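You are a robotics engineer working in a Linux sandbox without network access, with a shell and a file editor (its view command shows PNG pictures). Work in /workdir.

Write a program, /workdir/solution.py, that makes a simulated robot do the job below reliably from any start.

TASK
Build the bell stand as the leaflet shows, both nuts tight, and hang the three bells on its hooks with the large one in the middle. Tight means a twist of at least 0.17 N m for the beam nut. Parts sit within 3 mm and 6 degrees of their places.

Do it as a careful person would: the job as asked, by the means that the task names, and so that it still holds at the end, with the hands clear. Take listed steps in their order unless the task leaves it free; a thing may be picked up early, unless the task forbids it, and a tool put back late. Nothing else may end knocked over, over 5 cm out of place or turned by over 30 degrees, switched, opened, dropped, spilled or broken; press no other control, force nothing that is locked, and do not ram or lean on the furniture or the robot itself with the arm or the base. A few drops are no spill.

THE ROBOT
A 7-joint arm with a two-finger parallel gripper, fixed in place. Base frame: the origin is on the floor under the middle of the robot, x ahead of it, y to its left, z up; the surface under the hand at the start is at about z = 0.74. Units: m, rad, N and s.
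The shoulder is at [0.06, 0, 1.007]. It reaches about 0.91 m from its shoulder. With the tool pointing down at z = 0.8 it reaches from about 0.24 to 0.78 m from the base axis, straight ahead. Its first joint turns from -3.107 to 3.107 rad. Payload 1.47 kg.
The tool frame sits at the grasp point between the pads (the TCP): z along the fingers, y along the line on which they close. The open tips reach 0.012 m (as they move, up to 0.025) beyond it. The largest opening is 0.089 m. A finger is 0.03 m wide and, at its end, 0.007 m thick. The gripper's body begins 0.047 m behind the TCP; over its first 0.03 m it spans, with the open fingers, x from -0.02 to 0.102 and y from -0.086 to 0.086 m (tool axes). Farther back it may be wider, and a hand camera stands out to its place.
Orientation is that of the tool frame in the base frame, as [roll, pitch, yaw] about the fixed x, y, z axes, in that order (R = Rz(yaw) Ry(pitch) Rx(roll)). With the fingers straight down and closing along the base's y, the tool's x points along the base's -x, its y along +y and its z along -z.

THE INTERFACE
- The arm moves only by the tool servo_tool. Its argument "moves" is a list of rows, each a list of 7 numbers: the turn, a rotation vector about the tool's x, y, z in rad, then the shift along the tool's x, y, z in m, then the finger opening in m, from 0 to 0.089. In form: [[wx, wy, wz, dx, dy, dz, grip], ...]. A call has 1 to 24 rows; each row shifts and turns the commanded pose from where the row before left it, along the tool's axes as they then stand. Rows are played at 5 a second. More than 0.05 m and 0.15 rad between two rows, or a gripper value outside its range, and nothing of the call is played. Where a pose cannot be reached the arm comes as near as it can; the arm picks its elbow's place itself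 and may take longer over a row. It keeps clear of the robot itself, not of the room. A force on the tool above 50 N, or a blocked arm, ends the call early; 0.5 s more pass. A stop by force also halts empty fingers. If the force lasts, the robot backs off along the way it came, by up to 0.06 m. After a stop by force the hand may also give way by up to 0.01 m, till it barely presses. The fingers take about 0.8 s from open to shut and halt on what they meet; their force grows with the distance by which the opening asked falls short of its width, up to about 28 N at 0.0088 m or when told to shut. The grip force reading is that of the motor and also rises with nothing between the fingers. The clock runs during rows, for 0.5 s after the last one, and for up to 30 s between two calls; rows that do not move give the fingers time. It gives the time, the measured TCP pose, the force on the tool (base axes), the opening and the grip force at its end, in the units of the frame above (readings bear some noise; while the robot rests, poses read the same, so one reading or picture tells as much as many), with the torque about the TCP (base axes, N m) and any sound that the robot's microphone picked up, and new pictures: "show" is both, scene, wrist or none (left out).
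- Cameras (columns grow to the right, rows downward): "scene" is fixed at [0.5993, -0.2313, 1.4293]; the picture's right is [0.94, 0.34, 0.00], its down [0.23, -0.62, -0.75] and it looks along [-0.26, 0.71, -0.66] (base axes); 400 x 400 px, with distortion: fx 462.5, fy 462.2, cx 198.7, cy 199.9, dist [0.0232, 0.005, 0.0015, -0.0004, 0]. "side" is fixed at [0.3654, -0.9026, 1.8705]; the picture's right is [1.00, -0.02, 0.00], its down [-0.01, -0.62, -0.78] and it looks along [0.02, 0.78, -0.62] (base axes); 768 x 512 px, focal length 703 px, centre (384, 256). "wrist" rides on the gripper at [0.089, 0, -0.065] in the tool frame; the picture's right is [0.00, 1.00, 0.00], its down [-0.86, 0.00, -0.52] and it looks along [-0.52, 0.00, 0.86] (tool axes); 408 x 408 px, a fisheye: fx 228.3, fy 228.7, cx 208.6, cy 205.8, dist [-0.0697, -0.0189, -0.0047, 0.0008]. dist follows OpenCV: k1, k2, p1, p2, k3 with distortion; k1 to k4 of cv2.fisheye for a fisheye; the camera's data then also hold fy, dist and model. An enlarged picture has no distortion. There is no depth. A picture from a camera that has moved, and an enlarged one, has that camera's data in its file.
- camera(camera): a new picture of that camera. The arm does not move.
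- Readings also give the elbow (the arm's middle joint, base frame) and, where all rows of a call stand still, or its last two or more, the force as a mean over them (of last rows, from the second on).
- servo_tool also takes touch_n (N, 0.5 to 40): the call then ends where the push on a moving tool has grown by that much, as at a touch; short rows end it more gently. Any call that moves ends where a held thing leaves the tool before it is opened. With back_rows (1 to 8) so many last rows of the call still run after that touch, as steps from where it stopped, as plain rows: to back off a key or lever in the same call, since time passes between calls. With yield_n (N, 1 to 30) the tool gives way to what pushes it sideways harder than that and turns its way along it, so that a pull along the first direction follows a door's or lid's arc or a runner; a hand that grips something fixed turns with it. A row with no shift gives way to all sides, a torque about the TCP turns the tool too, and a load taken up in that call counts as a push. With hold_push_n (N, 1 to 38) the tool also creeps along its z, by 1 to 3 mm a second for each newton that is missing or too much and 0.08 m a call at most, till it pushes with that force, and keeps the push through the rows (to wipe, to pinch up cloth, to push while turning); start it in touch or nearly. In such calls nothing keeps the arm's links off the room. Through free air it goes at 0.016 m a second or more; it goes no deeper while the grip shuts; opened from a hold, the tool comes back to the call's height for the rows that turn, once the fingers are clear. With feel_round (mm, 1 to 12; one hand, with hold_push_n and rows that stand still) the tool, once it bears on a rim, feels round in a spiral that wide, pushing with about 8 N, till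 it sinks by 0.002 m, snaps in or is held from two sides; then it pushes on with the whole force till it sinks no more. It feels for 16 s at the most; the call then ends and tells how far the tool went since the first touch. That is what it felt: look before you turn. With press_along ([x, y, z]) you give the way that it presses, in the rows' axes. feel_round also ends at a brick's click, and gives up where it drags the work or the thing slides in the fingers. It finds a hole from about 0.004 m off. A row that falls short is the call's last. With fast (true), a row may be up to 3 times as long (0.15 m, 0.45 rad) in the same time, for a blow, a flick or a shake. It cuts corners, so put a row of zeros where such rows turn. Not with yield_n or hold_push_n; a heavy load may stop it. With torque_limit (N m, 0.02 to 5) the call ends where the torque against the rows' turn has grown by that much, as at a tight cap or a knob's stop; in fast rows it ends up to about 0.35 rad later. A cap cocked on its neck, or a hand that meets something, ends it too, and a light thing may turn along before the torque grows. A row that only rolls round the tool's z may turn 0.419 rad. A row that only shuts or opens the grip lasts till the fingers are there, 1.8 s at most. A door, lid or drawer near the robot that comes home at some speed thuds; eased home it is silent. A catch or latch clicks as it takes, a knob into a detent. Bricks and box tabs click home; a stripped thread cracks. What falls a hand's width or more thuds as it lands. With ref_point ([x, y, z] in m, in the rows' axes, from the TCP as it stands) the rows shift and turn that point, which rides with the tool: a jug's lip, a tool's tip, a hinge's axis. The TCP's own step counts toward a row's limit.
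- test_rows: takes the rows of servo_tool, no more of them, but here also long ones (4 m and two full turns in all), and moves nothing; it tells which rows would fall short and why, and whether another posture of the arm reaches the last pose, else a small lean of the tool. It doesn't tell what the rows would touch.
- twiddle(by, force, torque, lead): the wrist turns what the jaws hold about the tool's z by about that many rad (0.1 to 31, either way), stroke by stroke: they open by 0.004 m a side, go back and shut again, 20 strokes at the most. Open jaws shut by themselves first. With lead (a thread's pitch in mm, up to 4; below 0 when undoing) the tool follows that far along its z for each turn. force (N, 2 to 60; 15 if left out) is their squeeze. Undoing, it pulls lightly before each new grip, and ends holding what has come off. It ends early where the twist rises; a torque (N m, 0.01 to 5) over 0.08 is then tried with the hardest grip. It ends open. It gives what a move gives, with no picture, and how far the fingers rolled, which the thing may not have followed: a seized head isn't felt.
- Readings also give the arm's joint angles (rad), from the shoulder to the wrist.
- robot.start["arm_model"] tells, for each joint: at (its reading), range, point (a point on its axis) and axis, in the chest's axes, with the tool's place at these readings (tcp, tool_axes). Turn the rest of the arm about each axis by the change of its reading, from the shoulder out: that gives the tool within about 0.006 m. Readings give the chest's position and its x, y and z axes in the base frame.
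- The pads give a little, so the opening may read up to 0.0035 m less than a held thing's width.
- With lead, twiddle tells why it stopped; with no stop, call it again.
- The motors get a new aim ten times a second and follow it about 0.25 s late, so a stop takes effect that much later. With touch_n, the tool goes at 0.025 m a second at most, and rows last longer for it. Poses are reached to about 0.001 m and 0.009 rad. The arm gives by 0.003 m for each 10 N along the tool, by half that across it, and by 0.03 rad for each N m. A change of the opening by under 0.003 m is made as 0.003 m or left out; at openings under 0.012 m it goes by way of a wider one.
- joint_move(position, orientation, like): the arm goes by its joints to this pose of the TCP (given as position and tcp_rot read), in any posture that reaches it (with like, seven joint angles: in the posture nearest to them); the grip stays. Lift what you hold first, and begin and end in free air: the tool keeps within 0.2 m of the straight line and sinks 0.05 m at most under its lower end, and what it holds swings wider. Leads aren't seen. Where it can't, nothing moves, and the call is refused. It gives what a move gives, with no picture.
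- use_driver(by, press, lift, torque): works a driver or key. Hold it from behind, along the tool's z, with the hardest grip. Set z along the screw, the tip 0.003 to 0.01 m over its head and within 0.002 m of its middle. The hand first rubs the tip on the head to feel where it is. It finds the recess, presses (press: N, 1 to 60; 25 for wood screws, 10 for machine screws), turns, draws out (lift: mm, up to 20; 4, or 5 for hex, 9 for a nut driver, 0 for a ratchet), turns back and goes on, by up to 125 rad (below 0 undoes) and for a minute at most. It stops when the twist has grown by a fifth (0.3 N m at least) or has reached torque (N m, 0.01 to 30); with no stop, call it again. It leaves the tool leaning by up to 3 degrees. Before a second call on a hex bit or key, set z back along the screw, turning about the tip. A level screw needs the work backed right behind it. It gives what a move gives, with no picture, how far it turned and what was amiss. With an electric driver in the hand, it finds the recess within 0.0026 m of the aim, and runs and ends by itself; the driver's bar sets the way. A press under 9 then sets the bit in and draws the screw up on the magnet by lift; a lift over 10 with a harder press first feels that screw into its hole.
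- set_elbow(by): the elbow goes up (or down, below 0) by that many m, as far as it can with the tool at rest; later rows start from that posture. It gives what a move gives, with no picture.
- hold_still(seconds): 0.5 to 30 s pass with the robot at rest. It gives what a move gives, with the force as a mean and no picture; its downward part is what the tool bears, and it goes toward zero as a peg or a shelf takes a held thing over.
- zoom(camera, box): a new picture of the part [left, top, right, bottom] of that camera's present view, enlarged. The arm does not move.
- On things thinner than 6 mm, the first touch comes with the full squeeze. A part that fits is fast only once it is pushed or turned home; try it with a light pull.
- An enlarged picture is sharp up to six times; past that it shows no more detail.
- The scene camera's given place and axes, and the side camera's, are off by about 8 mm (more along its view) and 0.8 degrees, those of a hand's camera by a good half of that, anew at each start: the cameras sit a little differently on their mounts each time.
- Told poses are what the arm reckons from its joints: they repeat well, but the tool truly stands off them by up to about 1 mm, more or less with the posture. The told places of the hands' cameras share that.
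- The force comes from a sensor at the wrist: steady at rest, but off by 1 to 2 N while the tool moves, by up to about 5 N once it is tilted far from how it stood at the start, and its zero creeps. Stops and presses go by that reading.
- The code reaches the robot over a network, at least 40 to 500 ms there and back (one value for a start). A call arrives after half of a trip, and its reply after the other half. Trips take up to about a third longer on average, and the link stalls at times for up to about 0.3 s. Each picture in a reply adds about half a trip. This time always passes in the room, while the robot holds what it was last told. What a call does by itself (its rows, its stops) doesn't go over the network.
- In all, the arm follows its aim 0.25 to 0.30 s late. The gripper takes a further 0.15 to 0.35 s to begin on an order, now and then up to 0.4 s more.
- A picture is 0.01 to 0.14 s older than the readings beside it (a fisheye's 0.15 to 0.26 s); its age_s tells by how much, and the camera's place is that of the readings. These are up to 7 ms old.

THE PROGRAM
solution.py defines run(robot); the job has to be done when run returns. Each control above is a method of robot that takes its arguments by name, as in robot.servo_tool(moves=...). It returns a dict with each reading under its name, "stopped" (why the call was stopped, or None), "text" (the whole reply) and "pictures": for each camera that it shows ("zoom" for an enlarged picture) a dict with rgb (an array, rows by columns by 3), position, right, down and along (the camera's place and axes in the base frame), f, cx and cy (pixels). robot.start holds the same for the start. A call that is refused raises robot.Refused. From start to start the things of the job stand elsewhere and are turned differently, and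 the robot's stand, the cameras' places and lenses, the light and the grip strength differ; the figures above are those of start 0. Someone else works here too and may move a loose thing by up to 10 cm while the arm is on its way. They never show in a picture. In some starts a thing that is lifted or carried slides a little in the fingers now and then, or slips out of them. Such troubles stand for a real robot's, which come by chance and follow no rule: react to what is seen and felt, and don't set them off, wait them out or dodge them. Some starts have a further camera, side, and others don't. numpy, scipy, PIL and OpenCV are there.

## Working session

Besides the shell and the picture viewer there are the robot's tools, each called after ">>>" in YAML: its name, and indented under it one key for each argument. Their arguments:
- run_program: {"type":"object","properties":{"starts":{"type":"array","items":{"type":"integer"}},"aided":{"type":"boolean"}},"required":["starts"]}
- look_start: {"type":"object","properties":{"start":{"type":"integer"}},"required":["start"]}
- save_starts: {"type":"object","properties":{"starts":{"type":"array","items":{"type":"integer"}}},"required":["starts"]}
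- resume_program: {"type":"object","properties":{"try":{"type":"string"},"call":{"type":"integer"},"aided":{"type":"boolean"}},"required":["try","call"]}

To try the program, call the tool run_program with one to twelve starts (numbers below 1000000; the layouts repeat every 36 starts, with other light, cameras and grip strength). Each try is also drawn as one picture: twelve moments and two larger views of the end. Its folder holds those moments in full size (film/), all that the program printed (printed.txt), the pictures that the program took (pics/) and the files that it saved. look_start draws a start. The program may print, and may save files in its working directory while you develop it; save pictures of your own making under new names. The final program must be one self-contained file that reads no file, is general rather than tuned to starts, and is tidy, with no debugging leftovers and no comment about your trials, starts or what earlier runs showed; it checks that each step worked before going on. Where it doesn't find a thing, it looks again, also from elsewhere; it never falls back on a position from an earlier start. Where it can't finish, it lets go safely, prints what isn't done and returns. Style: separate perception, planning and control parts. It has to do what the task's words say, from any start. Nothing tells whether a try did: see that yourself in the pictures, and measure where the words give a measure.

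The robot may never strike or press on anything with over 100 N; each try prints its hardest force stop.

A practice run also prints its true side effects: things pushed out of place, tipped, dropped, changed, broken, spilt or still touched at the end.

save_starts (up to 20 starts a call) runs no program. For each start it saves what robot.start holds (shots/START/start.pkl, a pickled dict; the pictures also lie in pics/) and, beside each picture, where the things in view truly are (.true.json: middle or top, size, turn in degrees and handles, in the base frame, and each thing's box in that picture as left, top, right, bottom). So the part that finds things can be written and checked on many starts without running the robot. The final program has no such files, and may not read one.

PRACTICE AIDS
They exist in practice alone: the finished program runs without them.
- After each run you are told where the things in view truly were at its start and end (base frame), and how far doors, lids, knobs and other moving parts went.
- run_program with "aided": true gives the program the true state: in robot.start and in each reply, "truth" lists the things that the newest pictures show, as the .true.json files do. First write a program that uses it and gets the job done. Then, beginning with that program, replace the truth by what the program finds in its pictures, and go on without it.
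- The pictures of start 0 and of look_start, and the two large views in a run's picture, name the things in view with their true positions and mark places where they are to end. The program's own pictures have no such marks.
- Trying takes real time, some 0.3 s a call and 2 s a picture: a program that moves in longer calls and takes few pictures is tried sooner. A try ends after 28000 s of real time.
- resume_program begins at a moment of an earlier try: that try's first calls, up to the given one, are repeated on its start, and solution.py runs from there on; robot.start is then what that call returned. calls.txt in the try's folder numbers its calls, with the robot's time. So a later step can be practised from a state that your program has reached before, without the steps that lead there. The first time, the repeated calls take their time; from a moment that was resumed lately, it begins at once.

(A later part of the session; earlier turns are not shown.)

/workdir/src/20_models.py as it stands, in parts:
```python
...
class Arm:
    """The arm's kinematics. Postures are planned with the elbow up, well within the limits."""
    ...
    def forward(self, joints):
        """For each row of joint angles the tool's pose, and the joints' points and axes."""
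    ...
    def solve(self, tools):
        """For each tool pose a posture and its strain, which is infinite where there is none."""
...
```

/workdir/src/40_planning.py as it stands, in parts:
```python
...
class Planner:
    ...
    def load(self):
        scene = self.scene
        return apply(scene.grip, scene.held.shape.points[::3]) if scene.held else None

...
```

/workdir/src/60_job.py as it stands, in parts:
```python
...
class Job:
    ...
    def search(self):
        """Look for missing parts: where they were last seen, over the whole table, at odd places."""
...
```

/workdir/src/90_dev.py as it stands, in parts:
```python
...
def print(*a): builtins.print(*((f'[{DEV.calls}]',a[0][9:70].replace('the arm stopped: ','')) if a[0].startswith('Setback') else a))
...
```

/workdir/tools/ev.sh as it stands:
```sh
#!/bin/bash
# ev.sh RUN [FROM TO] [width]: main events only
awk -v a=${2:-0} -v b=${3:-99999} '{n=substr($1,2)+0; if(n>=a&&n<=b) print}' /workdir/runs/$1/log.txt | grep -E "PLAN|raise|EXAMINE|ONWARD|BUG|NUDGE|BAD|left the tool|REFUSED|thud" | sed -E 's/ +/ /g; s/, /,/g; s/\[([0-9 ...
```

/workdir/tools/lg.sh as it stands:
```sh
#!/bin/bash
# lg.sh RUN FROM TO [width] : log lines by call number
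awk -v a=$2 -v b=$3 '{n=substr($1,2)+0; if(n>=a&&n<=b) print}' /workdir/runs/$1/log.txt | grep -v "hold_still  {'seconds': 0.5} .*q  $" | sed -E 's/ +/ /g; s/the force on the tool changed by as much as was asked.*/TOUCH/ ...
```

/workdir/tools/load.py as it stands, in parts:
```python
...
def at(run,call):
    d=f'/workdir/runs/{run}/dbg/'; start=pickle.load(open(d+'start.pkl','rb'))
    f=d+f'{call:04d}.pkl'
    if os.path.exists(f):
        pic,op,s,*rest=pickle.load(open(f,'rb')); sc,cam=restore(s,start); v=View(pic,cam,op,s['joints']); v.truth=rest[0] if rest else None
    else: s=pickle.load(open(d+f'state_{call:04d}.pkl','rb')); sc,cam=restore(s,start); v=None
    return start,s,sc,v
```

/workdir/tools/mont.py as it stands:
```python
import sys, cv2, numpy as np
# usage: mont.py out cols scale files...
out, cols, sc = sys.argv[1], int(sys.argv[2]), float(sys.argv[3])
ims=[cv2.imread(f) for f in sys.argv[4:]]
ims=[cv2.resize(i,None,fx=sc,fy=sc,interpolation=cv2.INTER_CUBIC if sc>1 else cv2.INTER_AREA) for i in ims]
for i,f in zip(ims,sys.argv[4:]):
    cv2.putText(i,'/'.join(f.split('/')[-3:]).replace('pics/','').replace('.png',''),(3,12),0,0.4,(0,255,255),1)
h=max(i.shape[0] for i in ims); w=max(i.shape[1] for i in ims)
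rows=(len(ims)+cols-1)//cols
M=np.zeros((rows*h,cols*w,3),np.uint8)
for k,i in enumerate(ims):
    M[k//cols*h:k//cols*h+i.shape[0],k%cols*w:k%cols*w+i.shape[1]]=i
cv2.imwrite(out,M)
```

```bash
cd /workdir; bash tools/lg.sh 027_start50 143 172 250 | grep -v "scan\|hold_still" | sed 's/; the commanded pose is now the measured one//; s/raise.*//'; bash tools/ev.sh 027_start57 50 160 200
```

```text
[143 262s] fit nut [ 0.92 411.9 ] moved [-0.2 -1.2 0.7] [ 0.2 -0.2 -1. ] [0.0247,0.5795,0.7523] yaw -132.5 tilt 92.2 ERR [-0.3,-0.5,0.3] true yaw -132.0 tilt 93
[144 267s] servo_tool 2 [0.0027,0.5549,0.81] F [0.4,0.2,-0.1] T [-0.02,0.05,0.0] w 0.0387 0.1 q 
[145 269s] servo_tool 10 {'touch_n': 4.0} [0.0176,0.5719,0.7715] F [0.1,0.3,-0.1] T [-0.02,0.01,-0.02] w 0.0387 0.0 q 
[146 271s] servo_tool 3 [0.0174,0.5718,0.7716] F [0.18,0.26,-0.04] T [0.01,0.03,-0.01] w 0.0243 23.9 q 
[146 271s] STEP held ['first nut','second nut']
[147 273s] servo_tool 5 {'touch_n': 12.0} [0.0177,0.5719,0.7919] F [0.3,0.5,-0.9] T [-0.05,0.04,-0.02] w 0.0243 23.9 q 
[149 274s] fit nut held [ 0.9 301.7] moved [-0.5 0.2 1.7] [-0.2 -1. 0.4] [0.0251,0.5802,0.772] yaw -132.7 tilt 93.0 ERR [0.1,0.2,-0.0] true yaw -133.0 tilt 93
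[149 274s] ONWARD [0.275 0.63 0.74 ] cost 5.0 0.2s
[149 274s] LOW [1,1,1,1,2,2,2,2,2,2,2,2,1,1,1,2,2,2,1,1,1,1,1,1,1,1,1,1,2] 0.3s
[150 281s] servo_tool 24 [0.0957,0.5974,0.7865] F [0.2,0.3,-0.5] T [-0.03,0.05,-0.04] w 0.0243 23.8 q 
[151 284s] servo_tool 24 [0.1267,0.6035,0.7862] F [0.3,0.3,-0.9] T [-0.03,0.03,-0.05] w 0.0243 23.5 q stops so far: 1 | stopped in row 9: the arm was blocked (arm near the robot's body)
[151 284s] 
[152 285s] STEP held ['first nut','second nut']
[153 285s] fit nut held [ 0.9 303. ] moved [ 0.2 0.1 -0.1] [-0.1 0.4 -0.2] [0.1436,0.6057,0.771] yaw 113.4 tilt 65.8 ERR [-0.4,0.7,-0.0] true yaw -141.0 tilt 66
[153 285s] ONWARD [0.244 0.606 0.74 ] cost 4.1 0.1s
[153 285s] LOW [1,2,2,1,1,1,1,1,1,1,1,1,1,1,1,2] 0.2s
[154 287s] servo_tool 16 [0.1268,0.6035,0.786] F [0.2,0.3,-0.8] T [-0.03,0.04,-0.05] w 0.0243 24.1 q stops so far: 2 | stopped in row 1: the arm was blocked (arm near the robot's body)
[154 287s] 
[155 288s] STEP held ['first nut','second nut']
[156 288s] fit nut held [ 0.89 303. ] moved [ 0. 0. -0.] [-0.1 0. -0. ] [0.1435,0.6057,0.7708] yaw 113.5 tilt 65.8 ERR [-0.5,0.7,-0.2] true yaw -141.0 tilt 66
[156 288s] ONWARD [0.244 0.606 0.74 ] cost 6.1 0.2s
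[156 288s] LOW [1,2,2,2,1,1,1,1,1,1,1,1,1,1,1,2] 0.2s
[157 290s] servo_tool 16 [0.1268,0.6035,0.7858] F [0.3,0.3,-0.9] T [-0.02,0.03,-0.04] w 0.0243 23.2 q stops so far: 3 | stopped in row 1: the arm was blocked (arm near the robot's body)
[157 290s] 
[158 291s] STEP held ['first nut','second nut']
[159 291s] fit nut held [ 0.91 303. ] moved [ 0. -0. 0.] [-0.1 0.1 0.1] [0.1436,0.6057,0.7706] yaw 113.6 tilt 65.7 ERR [-0.4,0.7,-0.4] true yaw -141.0 tilt 66
[159 291s] ONWARD [0.244 0.606 0.74 ] cost 5.6 0.2s
[159 291s] LOW [1,2,2,1,1,1,1,1,1,1,1,1,1,1,1,2] 0.2s
[160 294s] servo_tool 16 [0.1348,0.6039,0.786] F [0.4,0.4,-0.8] T [-0.03,0.05,-0.05] w 0.0243 23.4 q stops so far: 4 | stopped in row 4: the arm was blocked (arm near the robot's body)
[160 294s] 
[161 295s] STEP held ['first nut','second nut']
[162 295s] fit nut held [ 0.92 305. ] moved [-0.1 0.1 -0. ] [-0.1 -0.1 -0. ] [0.1528,0.6056,0.7712] yaw 107.4 tilt 58.5 ERR [-0.2,0.6,0.2] true yaw -146.0 tilt 58
[162 295s] ONWARD [0.253 0.631 0.74 ] cost 4.1 0.1s
[162 295s] LOW [2,2,1,1,1,1,1,1,1,1,1,1,1,1,1,1,2] 0.2s
[163 297s] servo_tool 17 [0.1379,0.6057,0.7857] F [0.2,0.5,-0.6] T [-0.04,0.06,-0.07] w 0.0243 24.7 q stops so far: 5 | stopped in row 3: the arm was blocked (arm near the robot's body)
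[163 297s] 
[164 298s] STEP held ['first nut','second nut']
[165 298s] fit nut held [ 0.9 307. ] moved [ 0.3 0. -0.1] [-0. 0.4 -0.1] [0.1551,0.6069,0.7716] yaw 103.8 tilt 53.5 ERR [-0.9,0.9,-0.4] true yaw -149.0 tilt 54
[165 298s] ONWARD [0.255 0.632 0.74 ] cost 4.3 0.2s
[165 298s] LOW [2,1,1,1,1,1,1,1,1,1,1,1,1,1,1,2] 0.2s
[166 301s] servo_tool 16 [0.1585,0.6096,0.7854] F [0.0,0.5,-0.7] T [-0.04,0.01,-0.08] w 0.0243 24.0 q stops so far: 6 | stopped in row 6: the arm was blocked (arm near the robot's body)
[166 301s] 
[167 302s] STEP held ['first nut','second nut']
[168 302s] fit nut held [ 0.9 304.7] moved [-0.5 -0.1 0.4] [ 0. -0.6 0.2] [0.1773,0.6116,0.7725] yaw 24.9 tilt 37.6 ERR [0.3,0.6,-0.5] true yaw -155.0 tilt 38
[168 302s] ONWARD [0.177 0.612 0.74 ] cost 4.4 0.1s
[168 302s] LOW [1,1,1,1,1,1,1,1,2] 0.3s
[169 306s] servo_tool 9 [0.1598,0.6015,0.7878] F [0.5,0.1,-0.8] T [-0.01,0.04,0.0] w 0.0243 23.3 q [1.92,0.69,-0.31,1.92,-1.53,0.79,2.5] stops so far: 6
[172 307s] fit nut held [ 0.9 303. ] moved [ 0.2 0. -0.2] [-0. -0. -0.] [0.1772,0.6114,0.777] yaw 29.1 tilt 0.4 ERR [0.2,0.4,-0.0] true yaw -150.0 tilt 0
57 PLAN pillar [0.247 0.395 0.791] 19 lean 0 -> first pillar lean 0 cost 1.1
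69 servo_tool 24 [0.3735,0.4294,1.0124] heard: thud | stopped in row 24: the held thing left the tool; the commanded pose is now the measured one
69 raise the arm stopped: stopped in row 24: the held thing left the tool; the commanded pose is now the measured one
86 EXAMINE pillar 0.13 4 0.55 [0.328,0.3616,0.7518] yaw -119.3 tilt 92.7 ERR [-0.0,0.6,-0.2] true yaw -29.0 tilt 92 rel [-80. 104. 12.]
109 PLAN pillar [0.06 0.672 0.792] 19 lean 0 -> first pillar lean 0 cost 1.5
136 PLAN pillar [0.328 0.362 0.751] 21 lean 45 -> second pillar lean -47 cost 3.2
150 REFUSED joint_move it found no way there; nothing moved
150 raise joint_move was refused: it found no way there; nothing moved
```

```bash
cd /workdir; export OPENBLAS_NUM_THREADS=1; python3 - <<'EOF'
exec(open('/workdir/tools/load.py').read())
for c in (149,153,156,159,162,165,168,172):
    st,s,sc,v=at('027_start50',c); arm=Arm(st); T,p,a=arm.forward(s['joints'][None]); print(c,s['joints'],'planned',arm.solve(T)[0][0].round(2),p[0,3].round(3))
EOF
grep -n "elbow" runs/027_start50/calls.txt | head -3; bash tools/lg.sh 027_start57 140 156 200 | grep -v "scan\|hold_still"; python3 tools/mont.py tmp/a.png 3 1 runs/027_start57/dbg/0086_ex*.jpg runs/027_start50/film/07*.png
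```

```text
149 [ 1.689  0.471  0.024  2.042 -1.011  0.487 -1.381] planned [ 1.71  0.47  0.    2.04 -1.    0.48 -1.39] [0.038 0.178 1.244]
153 [ 1.904  0.782 -0.234  1.635 -0.878  0.995  0.799] planned [ 1.72  0.77  0.    1.62 -1.03  1.09  0.86] [-0.008  0.233  1.179]
156 [ 1.904  0.782 -0.234  1.635 -0.878  0.993  0.799] planned [ 1.72  0.77  0.    1.62 -1.03  1.09  0.86] [-0.008  0.233  1.179]
159 [ 1.902  0.782 -0.234  1.635 -0.878  0.993  0.799] planned [ 1.72  0.77  0.    1.62 -1.03  1.09  0.86] [-0.007  0.233  1.179]
162 [ 1.894  0.803 -0.229  1.611 -0.89   1.026  0.997] planned [ 1.72  0.79  0.    1.6  -1.04  1.12  1.06] [-0.007  0.237  1.174]
165 [ 1.883  0.827 -0.215  1.573 -0.894  1.072  1.126] planned [ 1.72  0.82  0.    1.56 -1.04  1.16  1.18] [-0.006  0.242  1.168]
168 [ 1.89   0.836 -0.255  1.597 -0.965  1.031  1.496] planned [ 1.7   0.82  0.    1.58 -1.13  1.15  1.56] [-0.006  0.243  1.166]
172 [ 1.925  0.693 -0.307  1.915 -1.532  0.794  2.501] planned [ 1.66  0.67  0.    1.92 -1.65  0.95  2.5 ] [-0.003  0.217  1.2  ]
[142 228s] fit pillar [ 0.83 219. ] [0.83,0.84,0.83] moved [ 0.6 -0.4 0.4] [ 0.1 -0.1 0.1] [0.3284,0.3614,0.7511] yaw -119.2 tilt 92.3 ERR [0.4,0.4,-0.9] true yaw -29.0 tilt 92
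[143 230s] servo_tool 2 [0.3125,0.3331,0.8018] F [0.1,0.1,0.0] T [-0.01,0.01,0.01] w 0.0356 0.0 q 
[144 233s] servo_tool 10 {'touch_n': 4.0} [0.3284,0.361,0.7699] F [-0.1,0.0,-0.1] T [0.03,-0.02,0.0] w 0.0356 0.2 q 
[145 235s] servo_tool 3 [0.3285,0.3609,0.7701] F [0.04,-0.09,0.36] T [-0.03,0.01,-0.03] w 0.0204 28.3 q 
[145 235s] STEP held ['second pillar']
[146 237s] servo_tool 5 {'touch_n': 12.0} [0.3279,0.3608,0.7896] F [0.0,0.0,-2.4] T [0.03,-0.01,0.01] w 0.0204 27.9 q 
[148 238s] fit pillar held [ 0.75 109.5 ] [0.75,0.76,0.76,0.72,0.78,0.74,0.52,0.76,0.45,0.47,0.51,0.35,0.78,0.28,0.08] moved [-1.6 0.4 1.7] [-0.3 -0.3 -0. ] [0.3284,0.361,0.7697] yaw -119.2 tilt 92.0 
[148 238s] LOW None 0.3s
[149 241s] joint_move [0.3277,0.3609,0.8495] F [0.0,0.2,-2.3] T [0.0,-0.01,-0.01] w 0.0204 27.4 q [0.69,0.11,0.09,2.84,-0.34,-0.6,0.08] 
[150 241s] REFUSED joint_move it found no way there; nothing moved
[150 241s] raise joint_move was refused: it found no way there; nothing moved
[151 246s] servo_tool 21 [0.2751,0.5004,0.8827] F [-0.1,0.2,-2.4] T [0.02,0.0,-0.01] w 0.0204 28.0 q 
[152 248s] joint_move [0.2058,0.5373,1.0797] F [0.1,-0.3,-2.3] T [0.04,0.03,0.04] w 0.0204 27.5 q [1.57,0.21,0.05,1.65,-0.84,1.41,-1.34] 
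[153 249s] joint_move [0.207,0.5381,0.9601] F [0.0,-0.3,-2.2] T [0.04,0.01,0.04] w 0.0204 28.3 q [1.54,0.31,0.06,1.83,-0.91,1.22,-1.12] 
[156 251s] fit base [ 0.93 150. ] moved [-0.4 0.1 0.1] [ 0. 0. -0.] [0.3088,0.4915,0.8129] yaw 150.7 tilt 0.0 ERR [0.8,0.5,-0.1] true yaw -29.0 tilt 0
```

View /workdir/tmp/a.png

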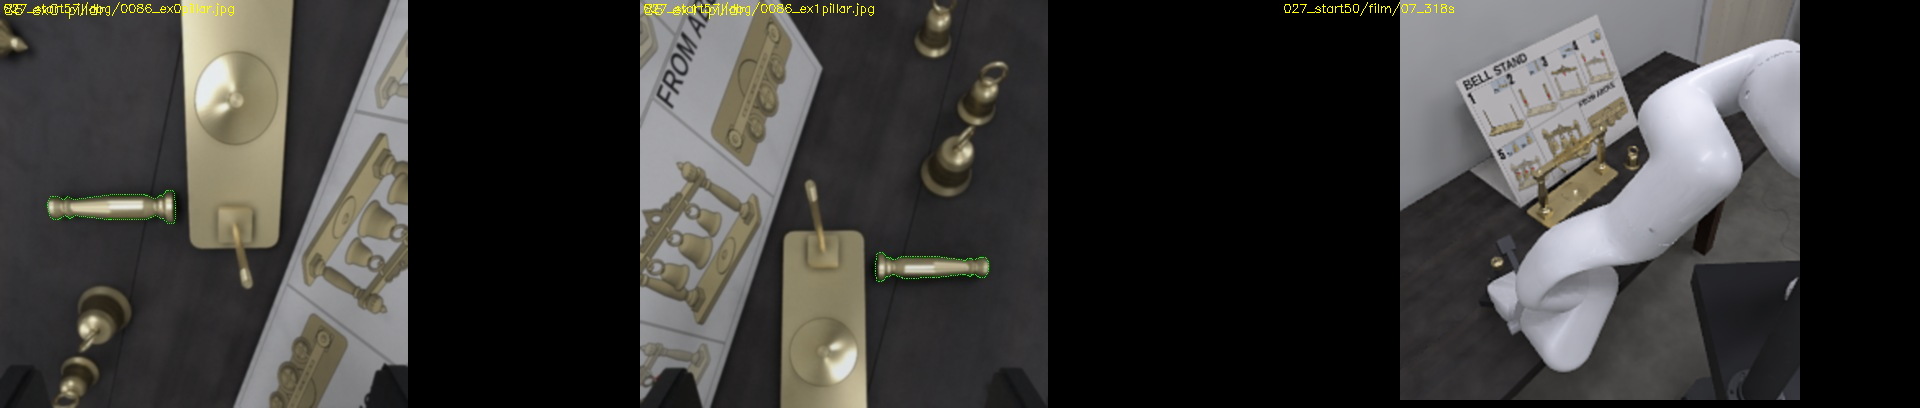

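```bash
cd /workdir; export OPENBLAS_NUM_THREADS=1; python3 - <<'EOF'
exec(open('/workdir/tools/load.py').read())
rows=[]
for d in sorted(glob.glob('runs/02[567]_*')):
    arm=Arm(pickle.load(open(d+'/dbg/start.pkl','rb'))); Q=[]
    for f in sorted(glob.glob(d+'/dbg/state_*.pkl')): Q.append(pickle.load(open(f,'rb'))['joints'])
    import re
    for l in open(d+'/log.txt'):
        m=re.search(r' q (\[[^\]]*\])',l)
        if m: Q.append(eval(m[1]))
    Q=np.array(Q); Pq=arm.solve(arm.forward(Q)[0])[0]
    rows+=[(*q[:3],p[0]) for q,p in zip(Q,Pq)]
r=np.array(rows); d=r[:,0]-r[:,3]
for a,b in ((-1,.3),(.3,.5),(.5,.65),(.65,.8),(.8,1),(1,2)):
    k=(r[:,1]>=a)&(r[:,1]<b); print(a,b,k.sum(),'drift',np.percentile(d[k],[0,1,50,99,100]).round(2),'max q1',r[k,0].max())
k=(r[:,0]>1.75)&(r[:,1]>.5); print(np.unique(r[k].round(2),axis=0).tolist())
EOF
```

```text
-1 0.3 2491 drift [-1.51 -0.96 -0.02  0.94  1.93] max q1 2.94
0.3 0.5 882 drift [-0.89 -0.88 -0.02  1.07  1.17] max q1 2.05
0.5 0.65 466 drift [-1.03 -0.67 -0.01  0.83  0.84] max q1 2.06
0.65 0.8 381 drift [-0.8  -0.61 -0.01  0.54  0.8 ] max q1 1.955
0.8 1 250 drift [-1.01 -0.89  0.    0.54  0.55] max q1 1.93
1 2 179 drift [-0.88 -0.56  0.25  0.7   0.7 ] max q1 1.91
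[[1.75, 0.82, 0.02, 1.76], [1.76, 0.53, -0.04, 1.73], [1.76, 0.7, -0.7, 1.33], [1.77, 0.55, -0.54, 1.06], [1.77, 0.63, -0.01, 1.76], [1.78, 0.68, -0.02, 1.77], [1.78, 0.72, -0.37, 1.46], [1.78, 0.9, -0.02, 1.77], [1.78, 0.96, 0.05, 1.81], [1.78, 1.13, -0.9, 1.09], [1.79, 1.1, -0.91, 1.09], [1.8, 0.54, -0.0, 1.79], [1.8, 0.66, -0.74, 1.3], [1.8, 0.66, -0.73, 1.31], [1.8, 0.67, -0.73, 1.3], [1.8, 0.69, -0.71, 1.3], [1.8, 1.1, -0.92, 1.1], [1.81, 0.67, -0.73, 1.31], [1.82, 0.51, -0.31, 1.53], [1.82, 0.77, -0.75, 1.28], [1.82, 1.04, -0.7, 1.31], [1.83, 0.74, -0.3, 1.6], [1.83, 0.88, -0.0, 1.83], [1.84, 0.6, -0.92, 1.13], [1.84, 0.61, -0.91, 1.13], [1.84, 0.61, -0.91, 1.14], [1.84, 0.86, -0.16, 1.72], [1.85, 0.6, -0.93, 1.14], [1.85, 0.9, -0.12, 1.76], [1.86, 0.88, -0.15, 1.75], [1.86, 0.9, -0.16, 1.75], [1.86, 0.96, -0.03, 1.84], [1.87, 0.93, -0.32, 1.63], [1.87, 0.94, -0.32, 1.63], [1.87, 0.99, -0.65, 1.38], [1.87, 1.03, -0.01, 1.87], [1.88, 0.83, -0.22, 1.72], [1.88, 0.88, -0.32, 1.64], [1.88, 0.89, -0.33, 1.63], [1.88, 0.89, -0.32, 1.64], [1.88, 0.9, -0.33, 1.63], [1.88, 0.92, -0.33, 1.64], [1.88, 0.94, -0.24, 1.73], [1.88, 0.98, -0.33, 1.65], [1.89, 0.72, -0.34, 1.6], [1.89, 0.74, -0.34, 1.6], [1.89, 0.78, -0.33, 1.6], [1.89, 0.8, -0.23, 1.72], [1.89, 0.83, -0.35, 1.62], [1.89, 0.84, -0.35, 1.62], [1.89, 0.84, -0.26, 1.7], [1.89, 0.89, -0.37, 1.62], [1.89, 0.94, -0.33, 1.66], [1.89, 1.0, -0.41, 1.62], [1.89, 1.02, -0.69, 1.35], [1.89, 1.03, -0.09, 1.83], [1.89, 1.07, -0.25, 1.75], [1.89, 1.09, -0.75, 1.32], [1.9, 0.66, -0.68, 1.37], [1.9, 0.77, -0.22, 1.72], [1.9, 0.78, -0.23, 1.72], [1.9, 0.99, -0.7, 1.35], [1.9, 1.06, -0.77, 1.32], [1.9, 1.22, -0.05, 1.88], [1.91, 0.51, -0.04, 1.88], [1.91, 0.94, -0.58, 1.47], [1.91, 0.98, -0.71, 1.36], [1.91, 1.04, -0.9, 1.21], [1.91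, 1.05, -0.78, 1.32], [1.91, 1.05, -0.77, 1.33], [1.92, 0.69, -0.31, 1.66], [1.92, 0.99, -0.65, 1.44], [1.93, 0.63, -1.1, 1.14], [1.93, 0.66, -0.18, 1.79], [1.93, 0.7, -0.31, 1.67], [1.93, 0.8, -0.76, 1.4], [1.94, 0.51, -0.88, 1.21], [1.94, 0.7, -1.07, 1.14], [1.95, 0.52, -0.56, 1.46], [1.96, 0.64, -0.24, 1.76], [1.96, 0.68, -0.2, 1.79], [1.98, 0.57, -0.57, 1.46], [2.02, 0.59, -0.92, 1.28], [2.04, 0.56, -0.64, 1.43], [2.05, 0.54, -1.09, 1.21], [2.05, 0.54, -1.08, 1.21], [2.05, 0.54, -1.08, 1.22], [2.06, 0.6, -1.05, 1.22]]
```

```bash
cd /workdir && wc -l src/*.py && cat tools/ed.py
```

```text
   122 src/10_head.py
   453 src/20_models.py
   771 src/30_perception.py
   596 src/40_planning.py
   118 src/50_control.py
   486 src/60_job.py
   148 src/90_dev.py
  2694 total
def sub(f,a,b,n=1):
    s=open(f).read(); assert s.count(a)>=1,(f,a); assert n!=1 or s.count(a)==1,(f,a,s.count(a)); open(f,'w').write(s.replace(a,b))
H='src/10_head.py'; M='src/20_models.py'; J='src/60_job.py'; P='src/40_planning.py'; E='src/30_perception.py'; C='src/50_control.py'; D='src/90_dev.py'
```

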